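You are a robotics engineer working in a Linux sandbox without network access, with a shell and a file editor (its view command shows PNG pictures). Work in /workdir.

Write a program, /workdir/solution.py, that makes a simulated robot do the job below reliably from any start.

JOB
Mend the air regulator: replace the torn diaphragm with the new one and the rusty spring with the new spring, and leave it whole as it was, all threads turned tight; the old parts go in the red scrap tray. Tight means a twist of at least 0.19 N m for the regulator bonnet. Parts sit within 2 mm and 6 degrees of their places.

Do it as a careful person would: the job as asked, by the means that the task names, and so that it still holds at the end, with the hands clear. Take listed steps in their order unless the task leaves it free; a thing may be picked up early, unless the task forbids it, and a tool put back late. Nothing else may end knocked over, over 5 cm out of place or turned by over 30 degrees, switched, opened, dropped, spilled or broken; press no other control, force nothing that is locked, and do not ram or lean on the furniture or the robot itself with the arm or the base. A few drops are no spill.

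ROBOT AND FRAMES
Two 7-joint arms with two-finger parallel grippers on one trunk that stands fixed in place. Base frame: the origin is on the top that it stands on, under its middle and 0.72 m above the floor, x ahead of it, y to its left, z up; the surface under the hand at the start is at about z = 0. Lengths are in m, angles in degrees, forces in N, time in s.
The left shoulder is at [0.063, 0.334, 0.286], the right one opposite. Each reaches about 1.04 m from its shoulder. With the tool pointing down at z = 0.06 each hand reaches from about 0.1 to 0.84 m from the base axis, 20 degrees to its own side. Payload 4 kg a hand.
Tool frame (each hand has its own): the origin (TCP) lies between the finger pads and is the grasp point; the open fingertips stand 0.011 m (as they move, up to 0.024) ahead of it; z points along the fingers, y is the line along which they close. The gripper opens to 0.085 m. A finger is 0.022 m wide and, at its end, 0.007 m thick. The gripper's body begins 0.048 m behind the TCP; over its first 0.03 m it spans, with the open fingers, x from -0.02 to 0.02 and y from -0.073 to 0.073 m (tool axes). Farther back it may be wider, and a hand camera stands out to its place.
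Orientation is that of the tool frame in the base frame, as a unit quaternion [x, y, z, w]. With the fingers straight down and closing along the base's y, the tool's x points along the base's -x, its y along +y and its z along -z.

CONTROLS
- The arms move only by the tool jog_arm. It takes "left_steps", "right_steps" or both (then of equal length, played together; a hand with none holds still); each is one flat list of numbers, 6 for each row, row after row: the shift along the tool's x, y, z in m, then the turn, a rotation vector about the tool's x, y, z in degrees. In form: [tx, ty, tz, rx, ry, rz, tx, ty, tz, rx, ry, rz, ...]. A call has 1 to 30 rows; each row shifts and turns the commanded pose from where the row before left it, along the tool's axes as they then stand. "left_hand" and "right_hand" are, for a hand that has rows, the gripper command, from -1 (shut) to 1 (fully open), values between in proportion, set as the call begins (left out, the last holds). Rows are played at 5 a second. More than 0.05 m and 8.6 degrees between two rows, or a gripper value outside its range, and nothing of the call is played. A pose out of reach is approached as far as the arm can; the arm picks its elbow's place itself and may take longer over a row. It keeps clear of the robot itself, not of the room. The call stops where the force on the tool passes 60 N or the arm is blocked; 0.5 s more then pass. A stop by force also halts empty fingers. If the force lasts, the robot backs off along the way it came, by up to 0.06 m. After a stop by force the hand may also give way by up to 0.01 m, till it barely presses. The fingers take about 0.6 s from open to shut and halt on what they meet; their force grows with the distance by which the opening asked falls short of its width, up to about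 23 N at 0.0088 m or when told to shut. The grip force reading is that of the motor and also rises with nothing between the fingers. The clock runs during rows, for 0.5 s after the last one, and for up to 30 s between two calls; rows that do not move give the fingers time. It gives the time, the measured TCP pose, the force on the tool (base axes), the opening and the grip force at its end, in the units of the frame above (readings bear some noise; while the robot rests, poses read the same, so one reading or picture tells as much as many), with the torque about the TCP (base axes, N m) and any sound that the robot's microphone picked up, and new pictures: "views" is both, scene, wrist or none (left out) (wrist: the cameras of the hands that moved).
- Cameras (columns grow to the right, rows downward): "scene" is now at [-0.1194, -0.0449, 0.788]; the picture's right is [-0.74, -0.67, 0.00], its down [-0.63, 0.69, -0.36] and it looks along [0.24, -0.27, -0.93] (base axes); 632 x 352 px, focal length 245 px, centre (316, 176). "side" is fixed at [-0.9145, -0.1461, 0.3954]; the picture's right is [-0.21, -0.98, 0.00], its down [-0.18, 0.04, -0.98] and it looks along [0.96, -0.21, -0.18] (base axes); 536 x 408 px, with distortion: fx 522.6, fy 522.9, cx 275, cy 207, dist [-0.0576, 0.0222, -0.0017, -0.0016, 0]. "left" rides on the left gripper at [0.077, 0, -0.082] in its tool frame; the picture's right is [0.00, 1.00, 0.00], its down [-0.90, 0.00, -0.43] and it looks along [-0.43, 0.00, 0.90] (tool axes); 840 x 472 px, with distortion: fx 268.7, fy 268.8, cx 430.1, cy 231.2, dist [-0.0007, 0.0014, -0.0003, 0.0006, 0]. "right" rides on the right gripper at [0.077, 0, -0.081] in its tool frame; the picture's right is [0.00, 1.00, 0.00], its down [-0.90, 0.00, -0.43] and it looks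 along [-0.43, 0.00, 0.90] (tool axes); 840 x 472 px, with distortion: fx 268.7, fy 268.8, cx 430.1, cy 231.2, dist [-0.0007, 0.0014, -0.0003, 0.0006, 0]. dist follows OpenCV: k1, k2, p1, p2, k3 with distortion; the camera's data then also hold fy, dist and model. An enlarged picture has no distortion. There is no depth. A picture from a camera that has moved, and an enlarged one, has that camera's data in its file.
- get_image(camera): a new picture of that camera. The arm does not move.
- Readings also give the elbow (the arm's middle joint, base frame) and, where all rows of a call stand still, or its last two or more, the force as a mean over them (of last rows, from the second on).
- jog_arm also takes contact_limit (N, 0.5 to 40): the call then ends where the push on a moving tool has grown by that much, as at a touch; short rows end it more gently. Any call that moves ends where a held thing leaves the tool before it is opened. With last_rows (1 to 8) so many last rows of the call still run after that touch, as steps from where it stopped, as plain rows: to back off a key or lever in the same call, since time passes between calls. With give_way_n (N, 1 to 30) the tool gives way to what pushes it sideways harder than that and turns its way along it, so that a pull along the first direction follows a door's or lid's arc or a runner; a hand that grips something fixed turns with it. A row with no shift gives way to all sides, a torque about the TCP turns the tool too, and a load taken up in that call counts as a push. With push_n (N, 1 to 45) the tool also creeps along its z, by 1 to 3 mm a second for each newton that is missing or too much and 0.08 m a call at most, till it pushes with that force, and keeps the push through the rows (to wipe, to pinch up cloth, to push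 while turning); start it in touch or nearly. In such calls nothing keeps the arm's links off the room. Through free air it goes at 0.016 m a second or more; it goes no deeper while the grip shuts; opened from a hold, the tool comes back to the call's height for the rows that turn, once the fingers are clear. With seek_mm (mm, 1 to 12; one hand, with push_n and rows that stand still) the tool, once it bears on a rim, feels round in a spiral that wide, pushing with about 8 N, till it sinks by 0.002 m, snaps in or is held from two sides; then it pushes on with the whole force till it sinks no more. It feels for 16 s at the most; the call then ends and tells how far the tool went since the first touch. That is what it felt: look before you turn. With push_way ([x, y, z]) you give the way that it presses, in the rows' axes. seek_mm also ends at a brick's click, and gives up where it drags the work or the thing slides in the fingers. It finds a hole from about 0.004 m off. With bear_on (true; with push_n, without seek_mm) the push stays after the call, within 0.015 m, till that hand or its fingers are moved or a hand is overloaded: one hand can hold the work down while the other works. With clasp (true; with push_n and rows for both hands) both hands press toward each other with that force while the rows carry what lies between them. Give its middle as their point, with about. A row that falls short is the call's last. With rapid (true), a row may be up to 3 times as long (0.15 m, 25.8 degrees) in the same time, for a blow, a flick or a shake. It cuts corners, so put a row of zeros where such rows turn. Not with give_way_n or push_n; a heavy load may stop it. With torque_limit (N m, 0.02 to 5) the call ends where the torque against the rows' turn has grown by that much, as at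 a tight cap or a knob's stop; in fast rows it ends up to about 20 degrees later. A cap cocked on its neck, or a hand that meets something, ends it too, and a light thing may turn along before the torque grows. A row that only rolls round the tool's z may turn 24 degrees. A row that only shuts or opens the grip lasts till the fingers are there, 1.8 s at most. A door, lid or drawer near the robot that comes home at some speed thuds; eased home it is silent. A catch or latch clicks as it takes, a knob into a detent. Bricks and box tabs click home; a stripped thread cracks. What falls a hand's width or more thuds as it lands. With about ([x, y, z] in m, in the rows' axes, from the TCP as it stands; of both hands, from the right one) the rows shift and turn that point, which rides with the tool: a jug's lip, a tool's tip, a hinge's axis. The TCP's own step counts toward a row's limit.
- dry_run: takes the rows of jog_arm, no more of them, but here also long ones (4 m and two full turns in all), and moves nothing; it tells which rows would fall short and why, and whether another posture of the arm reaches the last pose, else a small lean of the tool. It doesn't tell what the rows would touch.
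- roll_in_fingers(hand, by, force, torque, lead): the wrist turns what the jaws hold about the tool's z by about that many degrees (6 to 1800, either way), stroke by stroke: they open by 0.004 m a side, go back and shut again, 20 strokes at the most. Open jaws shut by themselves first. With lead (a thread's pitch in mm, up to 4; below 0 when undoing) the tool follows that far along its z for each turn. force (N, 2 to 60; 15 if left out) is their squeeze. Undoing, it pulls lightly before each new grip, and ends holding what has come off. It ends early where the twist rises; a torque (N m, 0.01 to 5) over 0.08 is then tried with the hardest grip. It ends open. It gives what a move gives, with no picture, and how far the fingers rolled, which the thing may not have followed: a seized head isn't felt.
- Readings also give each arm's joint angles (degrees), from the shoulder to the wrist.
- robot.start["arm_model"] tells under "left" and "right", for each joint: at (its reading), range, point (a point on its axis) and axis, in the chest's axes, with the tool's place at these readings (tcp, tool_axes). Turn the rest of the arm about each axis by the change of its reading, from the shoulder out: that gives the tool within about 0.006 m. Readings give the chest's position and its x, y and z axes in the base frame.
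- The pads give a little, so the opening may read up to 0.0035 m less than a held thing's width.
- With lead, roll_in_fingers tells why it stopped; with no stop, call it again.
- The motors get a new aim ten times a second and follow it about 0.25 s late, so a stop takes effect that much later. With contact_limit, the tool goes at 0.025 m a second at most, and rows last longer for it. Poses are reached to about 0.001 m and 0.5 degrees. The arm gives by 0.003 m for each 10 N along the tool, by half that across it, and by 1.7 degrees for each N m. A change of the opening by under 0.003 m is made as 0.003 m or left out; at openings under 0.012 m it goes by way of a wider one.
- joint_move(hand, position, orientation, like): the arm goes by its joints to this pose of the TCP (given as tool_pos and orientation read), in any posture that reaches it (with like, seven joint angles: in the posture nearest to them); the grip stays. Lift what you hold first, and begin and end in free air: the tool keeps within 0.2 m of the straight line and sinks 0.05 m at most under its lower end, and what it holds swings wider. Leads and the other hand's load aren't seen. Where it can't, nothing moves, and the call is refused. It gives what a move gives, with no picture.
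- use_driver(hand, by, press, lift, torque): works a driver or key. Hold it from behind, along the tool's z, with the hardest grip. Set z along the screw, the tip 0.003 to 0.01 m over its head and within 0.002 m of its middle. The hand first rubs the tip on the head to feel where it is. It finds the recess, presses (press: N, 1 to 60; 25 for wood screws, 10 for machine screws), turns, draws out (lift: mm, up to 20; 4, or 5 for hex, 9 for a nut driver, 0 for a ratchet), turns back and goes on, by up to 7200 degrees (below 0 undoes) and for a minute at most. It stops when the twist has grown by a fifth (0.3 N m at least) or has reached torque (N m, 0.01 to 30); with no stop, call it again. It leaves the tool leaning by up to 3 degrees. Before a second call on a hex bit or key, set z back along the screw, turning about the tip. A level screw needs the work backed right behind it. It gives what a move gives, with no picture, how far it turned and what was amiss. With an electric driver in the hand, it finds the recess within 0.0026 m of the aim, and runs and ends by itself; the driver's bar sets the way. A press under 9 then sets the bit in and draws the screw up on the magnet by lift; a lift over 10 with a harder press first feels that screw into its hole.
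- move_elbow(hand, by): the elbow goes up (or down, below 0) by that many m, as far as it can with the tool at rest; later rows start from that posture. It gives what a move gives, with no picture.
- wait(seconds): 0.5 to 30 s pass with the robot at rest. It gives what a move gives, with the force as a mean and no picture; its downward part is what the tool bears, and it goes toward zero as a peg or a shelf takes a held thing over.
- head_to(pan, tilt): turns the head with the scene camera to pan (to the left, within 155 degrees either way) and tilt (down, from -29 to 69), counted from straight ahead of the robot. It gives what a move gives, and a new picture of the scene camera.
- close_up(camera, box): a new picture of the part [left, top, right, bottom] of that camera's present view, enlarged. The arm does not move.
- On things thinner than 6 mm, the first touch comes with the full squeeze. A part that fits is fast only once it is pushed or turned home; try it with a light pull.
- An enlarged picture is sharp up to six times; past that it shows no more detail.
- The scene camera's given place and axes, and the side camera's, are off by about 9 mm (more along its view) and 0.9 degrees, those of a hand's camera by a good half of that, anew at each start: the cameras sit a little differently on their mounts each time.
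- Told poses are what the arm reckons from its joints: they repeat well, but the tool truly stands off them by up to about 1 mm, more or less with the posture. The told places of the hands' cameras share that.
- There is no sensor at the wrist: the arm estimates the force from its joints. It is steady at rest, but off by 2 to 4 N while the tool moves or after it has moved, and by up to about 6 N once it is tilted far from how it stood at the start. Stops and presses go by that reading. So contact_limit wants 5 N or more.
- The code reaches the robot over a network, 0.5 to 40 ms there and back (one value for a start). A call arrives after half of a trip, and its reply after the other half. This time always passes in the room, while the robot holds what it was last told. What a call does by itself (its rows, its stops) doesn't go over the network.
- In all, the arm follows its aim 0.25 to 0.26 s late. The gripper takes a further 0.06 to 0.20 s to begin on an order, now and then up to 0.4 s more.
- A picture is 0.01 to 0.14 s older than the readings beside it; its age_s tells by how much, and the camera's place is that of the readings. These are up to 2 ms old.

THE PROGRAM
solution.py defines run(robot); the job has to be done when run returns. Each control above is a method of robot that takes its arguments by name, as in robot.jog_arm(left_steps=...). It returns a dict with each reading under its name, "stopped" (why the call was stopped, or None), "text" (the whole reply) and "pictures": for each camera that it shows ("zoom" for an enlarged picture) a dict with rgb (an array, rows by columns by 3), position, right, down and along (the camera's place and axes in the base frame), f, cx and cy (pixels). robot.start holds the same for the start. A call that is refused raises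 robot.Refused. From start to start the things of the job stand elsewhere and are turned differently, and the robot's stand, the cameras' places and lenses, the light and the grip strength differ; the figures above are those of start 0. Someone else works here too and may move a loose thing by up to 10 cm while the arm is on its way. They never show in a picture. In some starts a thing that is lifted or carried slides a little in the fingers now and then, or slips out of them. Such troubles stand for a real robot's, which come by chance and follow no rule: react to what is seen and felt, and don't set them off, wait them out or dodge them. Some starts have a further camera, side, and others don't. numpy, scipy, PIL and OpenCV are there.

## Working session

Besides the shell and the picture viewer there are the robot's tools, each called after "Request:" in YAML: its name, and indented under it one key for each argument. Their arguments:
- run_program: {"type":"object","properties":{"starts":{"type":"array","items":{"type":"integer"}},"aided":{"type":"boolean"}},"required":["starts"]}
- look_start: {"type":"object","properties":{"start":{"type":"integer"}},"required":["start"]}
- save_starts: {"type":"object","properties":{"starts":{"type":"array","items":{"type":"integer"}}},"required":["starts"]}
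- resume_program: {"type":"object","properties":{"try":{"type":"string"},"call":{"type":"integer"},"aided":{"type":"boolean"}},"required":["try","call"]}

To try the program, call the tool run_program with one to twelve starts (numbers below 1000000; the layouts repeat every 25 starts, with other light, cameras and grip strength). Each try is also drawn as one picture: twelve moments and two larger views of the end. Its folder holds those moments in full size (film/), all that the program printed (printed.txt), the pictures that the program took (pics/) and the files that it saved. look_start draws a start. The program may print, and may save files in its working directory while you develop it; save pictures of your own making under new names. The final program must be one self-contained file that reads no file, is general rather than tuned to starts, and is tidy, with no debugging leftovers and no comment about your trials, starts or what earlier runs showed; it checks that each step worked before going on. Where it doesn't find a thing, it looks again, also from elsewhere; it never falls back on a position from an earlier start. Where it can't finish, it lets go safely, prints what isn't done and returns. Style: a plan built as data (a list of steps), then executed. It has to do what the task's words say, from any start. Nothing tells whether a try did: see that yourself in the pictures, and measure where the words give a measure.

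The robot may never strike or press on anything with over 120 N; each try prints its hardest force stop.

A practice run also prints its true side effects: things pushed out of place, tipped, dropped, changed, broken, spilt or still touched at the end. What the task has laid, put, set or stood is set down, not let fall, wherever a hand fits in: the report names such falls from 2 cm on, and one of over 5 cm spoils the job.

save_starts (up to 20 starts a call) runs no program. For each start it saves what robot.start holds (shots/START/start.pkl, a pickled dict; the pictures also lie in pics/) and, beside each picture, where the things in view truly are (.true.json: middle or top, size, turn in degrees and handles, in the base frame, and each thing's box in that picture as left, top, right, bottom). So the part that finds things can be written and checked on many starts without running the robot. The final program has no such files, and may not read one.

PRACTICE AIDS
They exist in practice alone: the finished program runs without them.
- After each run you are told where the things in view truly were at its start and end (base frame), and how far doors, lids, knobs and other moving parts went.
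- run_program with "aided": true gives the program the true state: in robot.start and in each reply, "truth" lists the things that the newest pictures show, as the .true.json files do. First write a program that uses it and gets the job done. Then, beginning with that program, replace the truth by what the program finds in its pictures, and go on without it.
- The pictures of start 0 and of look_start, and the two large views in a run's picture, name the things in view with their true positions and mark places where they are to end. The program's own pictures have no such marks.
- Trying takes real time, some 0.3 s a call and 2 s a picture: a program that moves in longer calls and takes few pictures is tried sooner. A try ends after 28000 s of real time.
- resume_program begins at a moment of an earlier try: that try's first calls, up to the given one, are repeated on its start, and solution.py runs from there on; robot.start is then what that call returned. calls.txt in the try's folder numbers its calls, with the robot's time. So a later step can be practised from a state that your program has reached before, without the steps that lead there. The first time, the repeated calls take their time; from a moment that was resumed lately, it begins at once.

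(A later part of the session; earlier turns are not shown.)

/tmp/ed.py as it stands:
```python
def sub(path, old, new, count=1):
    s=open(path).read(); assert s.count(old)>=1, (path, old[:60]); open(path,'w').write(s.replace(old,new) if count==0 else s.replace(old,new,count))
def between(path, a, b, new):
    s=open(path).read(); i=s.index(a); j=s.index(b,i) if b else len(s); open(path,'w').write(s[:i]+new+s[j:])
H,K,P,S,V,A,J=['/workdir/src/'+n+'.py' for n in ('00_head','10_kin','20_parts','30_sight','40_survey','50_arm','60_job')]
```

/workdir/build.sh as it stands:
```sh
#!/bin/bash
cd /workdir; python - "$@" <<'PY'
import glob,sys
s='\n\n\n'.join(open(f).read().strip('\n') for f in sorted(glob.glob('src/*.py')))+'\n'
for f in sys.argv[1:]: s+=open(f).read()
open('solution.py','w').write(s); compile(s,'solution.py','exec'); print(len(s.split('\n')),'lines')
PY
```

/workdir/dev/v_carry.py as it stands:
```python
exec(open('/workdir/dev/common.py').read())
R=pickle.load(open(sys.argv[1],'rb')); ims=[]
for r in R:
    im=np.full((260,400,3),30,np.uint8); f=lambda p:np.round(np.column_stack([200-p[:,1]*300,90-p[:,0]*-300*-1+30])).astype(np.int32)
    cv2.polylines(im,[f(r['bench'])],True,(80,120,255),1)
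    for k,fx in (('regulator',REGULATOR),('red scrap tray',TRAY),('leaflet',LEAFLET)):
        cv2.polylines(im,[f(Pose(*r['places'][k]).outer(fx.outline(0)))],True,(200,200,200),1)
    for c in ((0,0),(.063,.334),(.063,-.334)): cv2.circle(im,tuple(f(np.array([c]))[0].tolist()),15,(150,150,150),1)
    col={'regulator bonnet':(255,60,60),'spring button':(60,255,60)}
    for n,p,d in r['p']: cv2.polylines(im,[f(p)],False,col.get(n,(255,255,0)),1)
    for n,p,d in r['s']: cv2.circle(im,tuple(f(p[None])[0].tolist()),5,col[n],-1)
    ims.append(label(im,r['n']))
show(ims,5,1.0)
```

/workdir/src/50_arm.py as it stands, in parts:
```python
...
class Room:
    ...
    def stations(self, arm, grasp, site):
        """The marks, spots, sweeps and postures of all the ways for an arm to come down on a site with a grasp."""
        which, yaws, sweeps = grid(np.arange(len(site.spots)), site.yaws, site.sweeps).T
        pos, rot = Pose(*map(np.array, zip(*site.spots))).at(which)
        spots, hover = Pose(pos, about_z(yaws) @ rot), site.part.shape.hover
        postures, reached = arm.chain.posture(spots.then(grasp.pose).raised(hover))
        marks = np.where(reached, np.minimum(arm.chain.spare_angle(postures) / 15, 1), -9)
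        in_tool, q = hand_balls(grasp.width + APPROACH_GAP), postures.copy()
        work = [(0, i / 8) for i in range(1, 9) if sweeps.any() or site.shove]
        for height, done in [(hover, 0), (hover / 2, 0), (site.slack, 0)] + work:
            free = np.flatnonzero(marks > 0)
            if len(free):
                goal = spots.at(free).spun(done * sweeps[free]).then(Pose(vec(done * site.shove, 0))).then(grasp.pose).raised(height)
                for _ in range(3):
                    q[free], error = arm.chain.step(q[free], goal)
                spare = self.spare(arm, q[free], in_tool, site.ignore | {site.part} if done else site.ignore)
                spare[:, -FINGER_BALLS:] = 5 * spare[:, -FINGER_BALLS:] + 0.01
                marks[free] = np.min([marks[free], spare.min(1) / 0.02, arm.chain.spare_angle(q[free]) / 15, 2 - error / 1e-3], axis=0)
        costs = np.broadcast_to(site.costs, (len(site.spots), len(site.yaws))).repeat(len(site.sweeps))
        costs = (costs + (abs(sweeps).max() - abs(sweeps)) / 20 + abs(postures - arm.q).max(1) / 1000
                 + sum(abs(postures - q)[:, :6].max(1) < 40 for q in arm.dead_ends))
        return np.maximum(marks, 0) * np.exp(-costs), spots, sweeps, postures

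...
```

View /tmp/m.png

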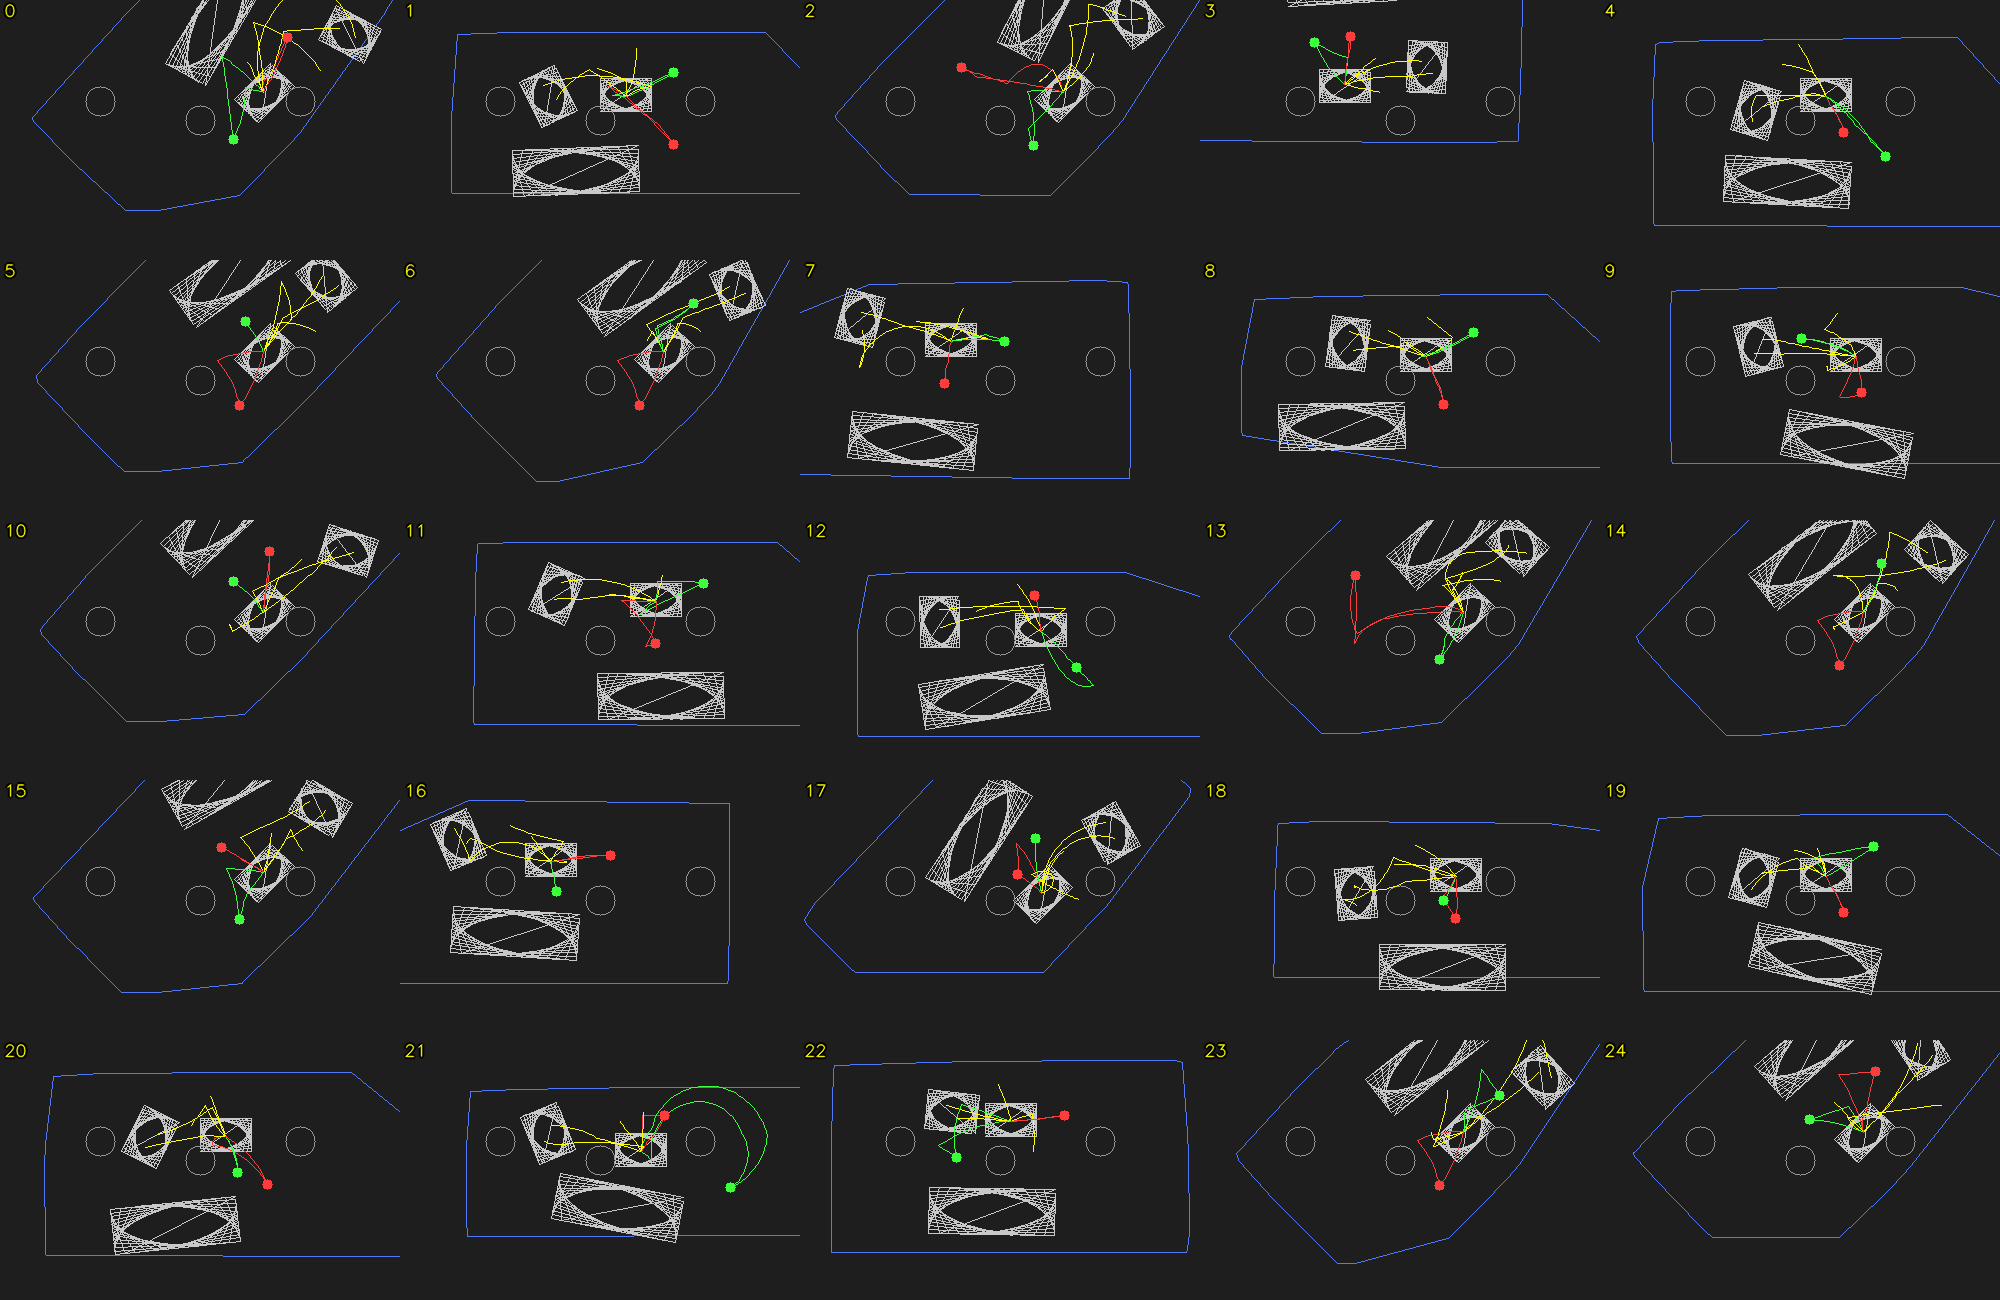

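```bash
cd /workdir; cp -r src /tmp/src_051a; python - <<'E'
exec(open('/tmp/ed.py').read())
sub(A,'''        costs = (costs + (abs(sweeps).max() - abs(sweeps)) / 20 + abs(postures - arm.q).max(1) / 1000
''','''        change = abs(postures - arm.q)
        costs = (costs + (abs(sweeps).max() - abs(sweeps)) / 20 + change.max(1) / 1000 + bool(arm.held) * change[:, 0] / 150
''')
E
time OMP_NUM_THREADS=1 python dev/t_carry.py /tmp/carry3.pkl 2>&1 | tail -60;  python dev/v_carry.py /tmp/carry3.pkl
```

```text
0 r40:0.43 noroute 0 sim 495s swings 40 cpu 10
2 l30:0.48 noroute 0 sim 489s swings 35 cpu 10
4 r10:0.79 noroute 0 sim 436s swings 33 cpu 13
7 l30:0.87 noroute 0 sim 435s swings 37 cpu 12
9 l10:0.63 noroute 0 sim 433s swings 34 cpu 12
11 l-0:0.88 noroute 0 sim 422s swings 33 cpu 13
13 l30:0.48 noroute 0 sim 506s swings 40 cpu 12
15 l20:0.53 noroute 0 sim 428s swings 30 cpu 9
17 l-0:0.21 noroute 0 sim 455s swings 34 cpu 21
19 l10:0.89 noroute 0 sim 444s swings 33 cpu 13
21 r20:0.65 noroute 0 sim 445s swings 37 cpu 15
23 l20:0.46 noroute 0 sim 445s swings 34 cpu 9
0 neck 0.18 bonnet 0.22 button 0.14 carry 55s  <.05: 0.4 <.1: 1.8 <.15: 4.2 min 0.01 zmean 0.12 zmax 0.23
1 neck 0.21 bonnet 0.16 button 0.13 carry 32s  <.05: 0.0 <.1: 0.4 <.15: 2.6 min 0.06 zmean 0.13 zmax 0.21
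2 neck 0.21 bonnet 0.18 button 0.17 carry 63s  <.05: 0.0 <.1: 0.0 <.15: 1.0 min 0.13 zmean 0.11 zmax 0.28
3 neck 0.19 bonnet 0.35 button 0.33 carry 25s  <.05: 0.0 <.1: 0.0 <.15: 0.0 min 0.17 zmean 0.10 zmax 0.17
4 neck 0.19 bonnet 0.31 button 0.21 carry 29s  <.05: 0.6 <.1: 2.0 <.15: 4.0 min 0.02 zmean 0.12 zmax 0.24
5 neck 0.21 bonnet 0.14 button 0.33 carry 30s  <.05: 0.0 <.1: 0.0 <.15: 1.0 min 0.13 zmean 0.11 zmax 0.23
6 neck 0.21 bonnet 0.14 button 0.21 carry 38s  <.05: 0.0 <.1: 0.2 <.15: 4.6 min 0.10 zmean 0.11 zmax 0.23
7 neck 0.19 bonnet 0.31 button 0.20 carry 31s  <.05: 0.0 <.1: 1.0 <.15: 6.6 min 0.07 zmean 0.11 zmax 0.20
8 neck 0.20 bonnet 0.21 button 0.13 carry 30s  <.05: 0.0 <.1: 0.4 <.15: 5.4 min 0.08 zmean 0.12 zmax 0.18
9 neck 0.23 bonnet 0.19 button 0.22 carry 30s  <.05: 0.0 <.1: 0.6 <.15: 2.2 min 0.08 zmean 0.12 zmax 0.22
10 neck 0.20 bonnet 0.32 button 0.34 carry 30s  <.05: 0.0 <.1: 0.0 <.15: 1.2 min 0.11 zmean 0.10 zmax 0.15
11 neck 0.20 bonnet 0.27 button 0.14 carry 30s  <.05: 0.0 <.1: 0.0 <.15: 4.0 min 0.11 zmean 0.11 zmax 0.17
12 neck 0.20 bonnet 0.08 button 0.23 carry 38s  <.05: 1.2 <.1: 3.4 <.15: 10.8 min 0.04 zmean 0.14 zmax 0.26
13 neck 0.21 bonnet 0.17 button 0.15 carry 81s  <.05: 0.0 <.1: 0.0 <.15: 0.8 min 0.13 zmean 0.11 zmax 0.22
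14 neck 0.23 bonnet 0.16 button 0.26 carry 60s  <.05: 0.0 <.1: 0.6 <.15: 1.8 min 0.08 zmean 0.11 zmax 0.23
15 neck 0.22 bonnet 0.33 button 0.16 carry 26s  <.05: 0.0 <.1: 0.0 <.15: 0.0 min 0.16 zmean 0.10 zmax 0.17
16 neck 0.20 bonnet 0.18 button 0.30 carry 35s  <.05: 0.0 <.1: 1.2 <.15: 9.2 min 0.07 zmean 0.11 zmax 0.17
17 neck 0.19 bonnet 0.29 button 0.32 carry 30s  <.05: 0.0 <.1: 0.4 <.15: 1.6 min 0.08 zmean 0.10 zmax 0.15
18 neck 0.18 bonnet 0.20 button 0.26 carry 27s  <.05: 0.0 <.1: 0.6 <.15: 3.4 min 0.08 zmean 0.12 zmax 0.25
19 neck 0.21 bonnet 0.26 button 0.11 carry 31s  <.05: 0.0 <.1: 0.0 <.15: 5.8 min 0.11 zmean 0.12 zmax 0.22
20 neck 0.21 bonnet 0.24 button 0.28 carry 34s  <.05: 0.0 <.1: 0.4 <.15: 4.2 min 0.08 zmean 0.12 zmax 0.22
21 neck 0.21 bonnet 0.09 button 0.11 carry 28s  <.05: 0.0 <.1: 4.4 <.15: 13.8 min 0.08 zmean 0.12 zmax 0.18
22 neck 0.20 bonnet 0.18 button 0.32 carry 25s  <.05: 0.0 <.1: 0.6 <.15: 2.2 min 0.08 zmean 0.11 zmax 0.22
23 neck 0.21 bonnet 0.21 button 0.16 carry 32s  <.05: 0.0 <.1: 0.2 <.15: 1.8 min 0.10 zmean 0.10 zmax 0.17
24 neck 0.19 bonnet 0.29 button 0.34 carry 47s  <.05: 0.2 <.1: 0.6 <.15: 1.0 min 0.04 zmean 0.10 zmax 0.23
mean s 36.72 [np.float64(0.0), np.float64(0.1), np.float64(0.8), np.float64(3.7), np.float64(15.0)] 0.11311244802015748
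real	2m36.495s
user	4m59.223s
sys	0m5.843s
```

View /tmp/m.png

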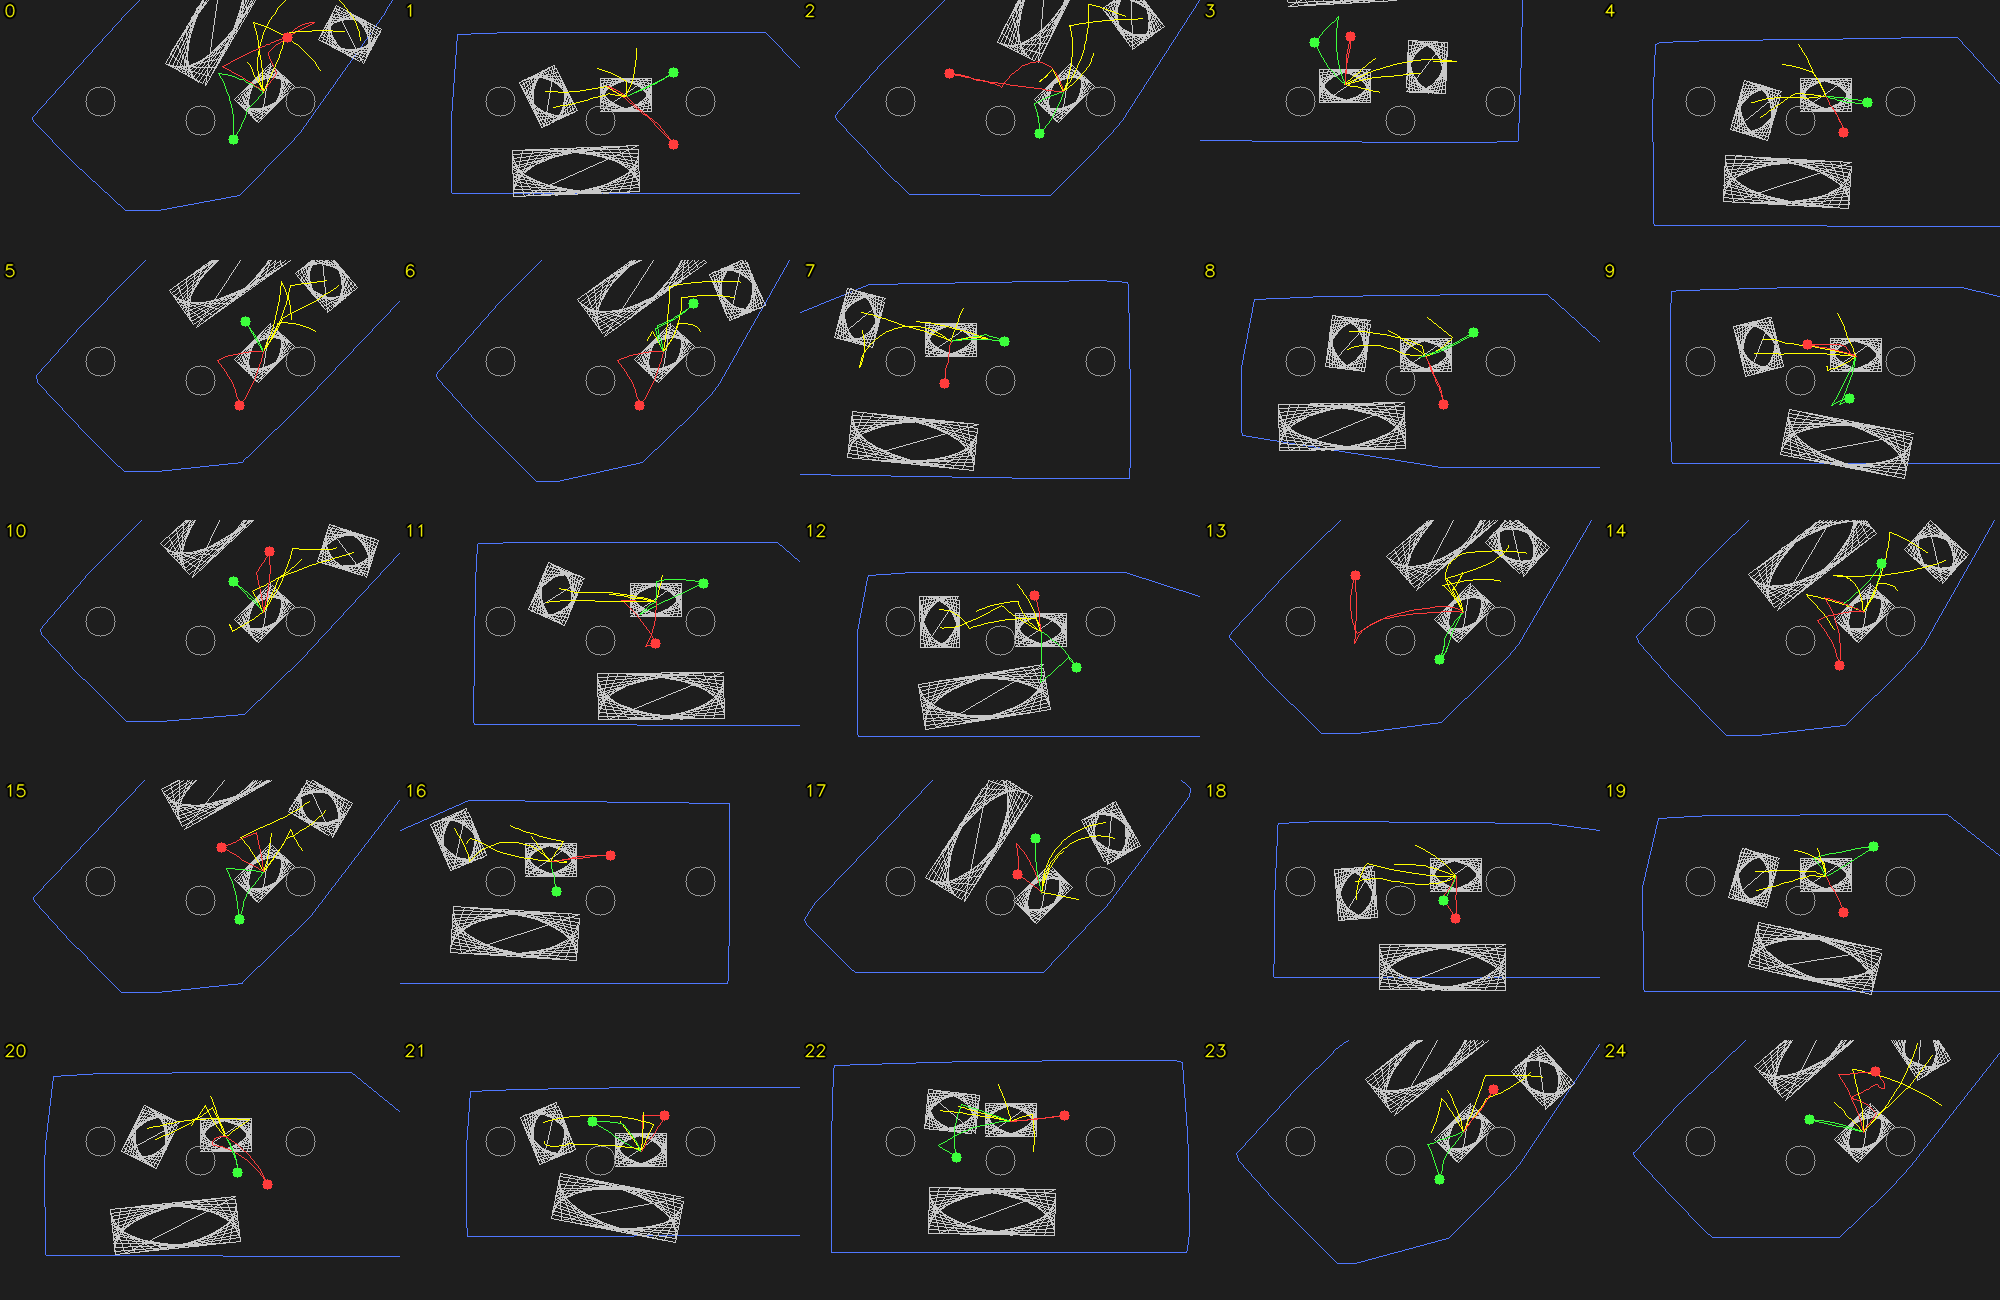

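```bash
cd /workdir; python - <<'E'
exec(open('/tmp/ed.py').read())
sub(A,'''        change = abs(postures - arm.q)
        costs = (costs + (abs(sweeps).max() - abs(sweeps)) / 20 + change.max(1) / 1000 + bool(arm.held) * change[:, 0] / 150
''','''        change = abs(postures - arm.q)
        carried_round = bool(arm.held) * np.maximum(change[:, 0] - 90, 0)
        costs = (costs + (abs(sweeps).max() - abs(sweeps)) / 20 + change.max(1) / 1000 + carried_round / 60
''')
E
time OMP_NUM_THREADS=1 python dev/t_carry.py /tmp/carry4.pkl 2>&1 | tail -60;  python dev/v_carry.py /tmp/carry4.pkl; diff -r /tmp/src_050 src
```

```text
1 r10:0.79 noroute 0 sim 478s swings 34 cpu 13
3 r-0:0.84 noroute 0 sim 407s swings 29 cpu 10
5 l20:0.54 noroute 0 sim 427s swings 29 cpu 10
6 l20:0.53 noroute 0 sim 437s swings 33 cpu 10
8 r10:0.79 noroute 0 sim 429s swings 33 cpu 13
10 l20:0.44 noroute 0 sim 423s swings 28 cpu 9
12 r20:0.66 noroute 0 sim 455s swings 36 cpu 15
14 l20:0.54 noroute 0 sim 453s swings 32 cpu 10
16 l30:0.86 noroute 0 sim 446s swings 39 cpu 11
18 r30:0.68 noroute 0 sim 464s swings 35 cpu 20
20 r10:0.79 noroute 0 sim 460s swings 33 cpu 13
22 l-0:0.88 noroute 0 sim 454s swings 40 cpu 12
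24 l30:0.40 noroute 0 sim 458s swings 32 cpu 10
0 neck 0.18 bonnet 0.22 button 0.14 carry 38s  <.05: 0.2 <.1: 1.6 <.15: 3.6 min 0.03 zmean 0.11 zmax 0.18
1 neck 0.21 bonnet 0.16 button 0.13 carry 32s  <.05: 0.0 <.1: 0.4 <.15: 4.6 min 0.06 zmean 0.12 zmax 0.21
2 neck 0.21 bonnet 0.20 button 0.16 carry 58s  <.05: 0.0 <.1: 0.0 <.15: 1.0 min 0.13 zmean 0.11 zmax 0.25
3 neck 0.19 bonnet 0.35 button 0.33 carry 22s  <.05: 0.0 <.1: 0.0 <.15: 0.0 min 0.17 zmean 0.10 zmax 0.16
4 neck 0.19 bonnet 0.31 button 0.23 carry 29s  <.05: 0.6 <.1: 2.0 <.15: 4.0 min 0.02 zmean 0.12 zmax 0.24
5 neck 0.21 bonnet 0.14 button 0.33 carry 28s  <.05: 0.0 <.1: 0.0 <.15: 1.0 min 0.13 zmean 0.12 zmax 0.23
6 neck 0.21 bonnet 0.14 button 0.21 carry 30s  <.05: 0.0 <.1: 1.0 <.15: 3.6 min 0.07 zmean 0.11 zmax 0.23
7 neck 0.19 bonnet 0.31 button 0.20 carry 31s  <.05: 0.0 <.1: 1.0 <.15: 6.6 min 0.07 zmean 0.11 zmax 0.20
8 neck 0.20 bonnet 0.21 button 0.13 carry 28s  <.05: 0.0 <.1: 0.4 <.15: 5.0 min 0.08 zmean 0.12 zmax 0.20
9 neck 0.23 bonnet 0.24 button 0.17 carry 35s  <.05: 0.0 <.1: 0.2 <.15: 1.6 min 0.08 zmean 0.11 zmax 0.18
10 neck 0.20 bonnet 0.32 button 0.34 carry 24s  <.05: 0.0 <.1: 0.0 <.15: 1.2 min 0.11 zmean 0.10 zmax 0.17
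11 neck 0.20 bonnet 0.27 button 0.14 carry 28s  <.05: 0.0 <.1: 0.0 <.15: 7.6 min 0.11 zmean 0.11 zmax 0.17
12 neck 0.20 bonnet 0.08 button 0.23 carry 32s  <.05: 1.2 <.1: 3.4 <.15: 14.0 min 0.04 zmean 0.13 zmax 0.26
13 neck 0.21 bonnet 0.17 button 0.15 carry 72s  <.05: 0.0 <.1: 0.0 <.15: 0.8 min 0.13 zmean 0.11 zmax 0.22
14 neck 0.23 bonnet 0.16 button 0.26 carry 47s  <.05: 0.0 <.1: 0.6 <.15: 1.8 min 0.08 zmean 0.11 zmax 0.23
15 neck 0.22 bonnet 0.33 button 0.16 carry 25s  <.05: 0.0 <.1: 0.0 <.15: 0.0 min 0.16 zmean 0.10 zmax 0.17
16 neck 0.20 bonnet 0.18 button 0.30 carry 36s  <.05: 0.0 <.1: 1.4 <.15: 9.4 min 0.07 zmean 0.11 zmax 0.17
17 neck 0.19 bonnet 0.29 button 0.32 carry 42s  <.05: 0.0 <.1: 0.6 <.15: 3.0 min 0.08 zmean 0.11 zmax 0.18
18 neck 0.18 bonnet 0.20 button 0.26 carry 33s  <.05: 0.0 <.1: 0.6 <.15: 4.2 min 0.08 zmean 0.12 zmax 0.22
19 neck 0.21 bonnet 0.26 button 0.11 carry 30s  <.05: 0.0 <.1: 0.0 <.15: 6.4 min 0.11 zmean 0.12 zmax 0.20
20 neck 0.21 bonnet 0.24 button 0.28 carry 33s  <.05: 0.0 <.1: 0.4 <.15: 4.4 min 0.08 zmean 0.12 zmax 0.22
21 neck 0.21 bonnet 0.09 button 0.11 carry 26s  <.05: 0.0 <.1: 2.2 <.15: 10.4 min 0.08 zmean 0.12 zmax 0.18
22 neck 0.20 bonnet 0.18 button 0.32 carry 26s  <.05: 0.0 <.1: 0.6 <.15: 2.4 min 0.08 zmean 0.11 zmax 0.22
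23 neck 0.21 bonnet 0.15 button 0.18 carry 37s  <.05: 0.0 <.1: 0.4 <.15: 3.2 min 0.07 zmean 0.11 zmax 0.22
24 neck 0.19 bonnet 0.29 button 0.34 carry 46s  <.05: 0.2 <.1: 0.8 <.15: 1.4 min 0.04 zmean 0.10 zmax 0.17
mean s 34.6 [np.float64(0.0), np.float64(0.1), np.float64(0.7), np.float64(4.0), np.float64(14.3)] 0.11162203531316124
diff -r /tmp/src_050/50_arm.py src/50_arm.py
173a174,177
>     def brink(self, points):
>         """How unwelcome it is to have a part this near the bench's edge, over which it could roll."""
>         return (np.maximum(0.19 - depth_inside(self.bench, points), 0) / 0.07) ** 2
> 
205c209,211
<         costs = (costs + (abs(sweeps).max() - abs(sweeps)) / 20 + abs(postures - arm.q).max(1) / 1000
---
>         change = abs(postures - arm.q)
>         carried_round = bool(arm.held) * np.maximum(change[:, 0] - 90, 0)
>         costs = (costs + (abs(sweeps).max() - abs(sweeps)) / 20 + change.max(1) / 1000 + carried_round / 60
255c261
<         """What a swing costs beyond its time: much if it is barred, a little where it passes close to things."""
---
>         """What a swing costs beyond its time: much if it is barred, a little where it passes close to things or carries near the edge."""
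261c267,268
<         return BARRED if strays or spare.min() < least else 30 * np.maximum(0.025 - spare, 0).sum()
---
>         risks = 30 * np.maximum(0.025 - spare, 0) + bool(arm.held) * self.brink(tool) / SWING_SPEED
>         return BARRED if strays or spare.min() < least else risks.sum()
265,266c272,274
<         ends = lifted = np.array([start, goal])
<         poses = arm.chain.pose(ends)
---
>         ends, lifted = np.array([start, goal]), np.linspace(start, goal, 5)
>         poses = arm.chain.pose(lifted)
>         poses = Pose(np.linspace(*poses.pos[[0, -1]], 5), poses.rot)
268c276
<         for height in np.arange(0.04, 0.21, 0.04):
---
>         for height in np.arange(0.02, 0.21, 0.03):
276,277c284,286
<         fall = arm.chain.pose(nodes).pos[:, 2] * bool(arm.held)
<         costs = cdist(nodes, nodes, "chebyshev") / SWING_SPEED * (1 + 10 * (fall ** 2 + fall[:, None] ** 2)) + 1.5
---
>         tool = arm.chain.pose(nodes).pos
>         risks = bool(arm.held) * (10 * tool[:, 2] ** 2 + self.brink(tool) / 2)
>         costs = cdist(nodes, nodes, "chebyshev") / SWING_SPEED * (1 + risks + risks[:, None]) + 1.5
diff -r /tmp/src_050/60_job.py src/60_job.py
250c250
<         """On the bare bench near the regulator, well away from everything."""
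---
>         """On the bare bench, a short straight way from the regulator and well away from everything, the edge above all."""
255c255,257
<         return self.level_site(part, points[free], (norm(points - middle) + np.maximum(0.07 - room, 0) / 0.06)[free])
---
>         detour = behind_balls(middle + 0.1 * UP, points + 0.1 * UP, self.room.robot_balls() + [0, 0, 0, 0.01])
>         costs = 2 * norm(points - middle) + detour + np.maximum(0.07 - room, 0) / 0.06 + self.room.brink(points) / 4
>         return self.level_site(part, points[free], costs[free])
real	2m43.713s
user	5m10.103s
sys	0m6.075s
```

```bash
cd /workdir; python - <<'E'
exec(open('/tmp/ed.py').read())
sub(A,'''"""What a swing costs beyond its time: much if it is barred, a little where it passes close to things or carries near the edge."""''','''"""What a swing costs beyond its time: much if it is barred, a little where it passes near things or carries near the edge."""''')
E
./build.sh; cp solution.py /tmp/final_c.py; rm -rf /tmp/src_051; cp -r src /tmp/src_051; awk '{print length}' solution.py | sort -n | tail -2
```

```text
1738 lines
143
144
```

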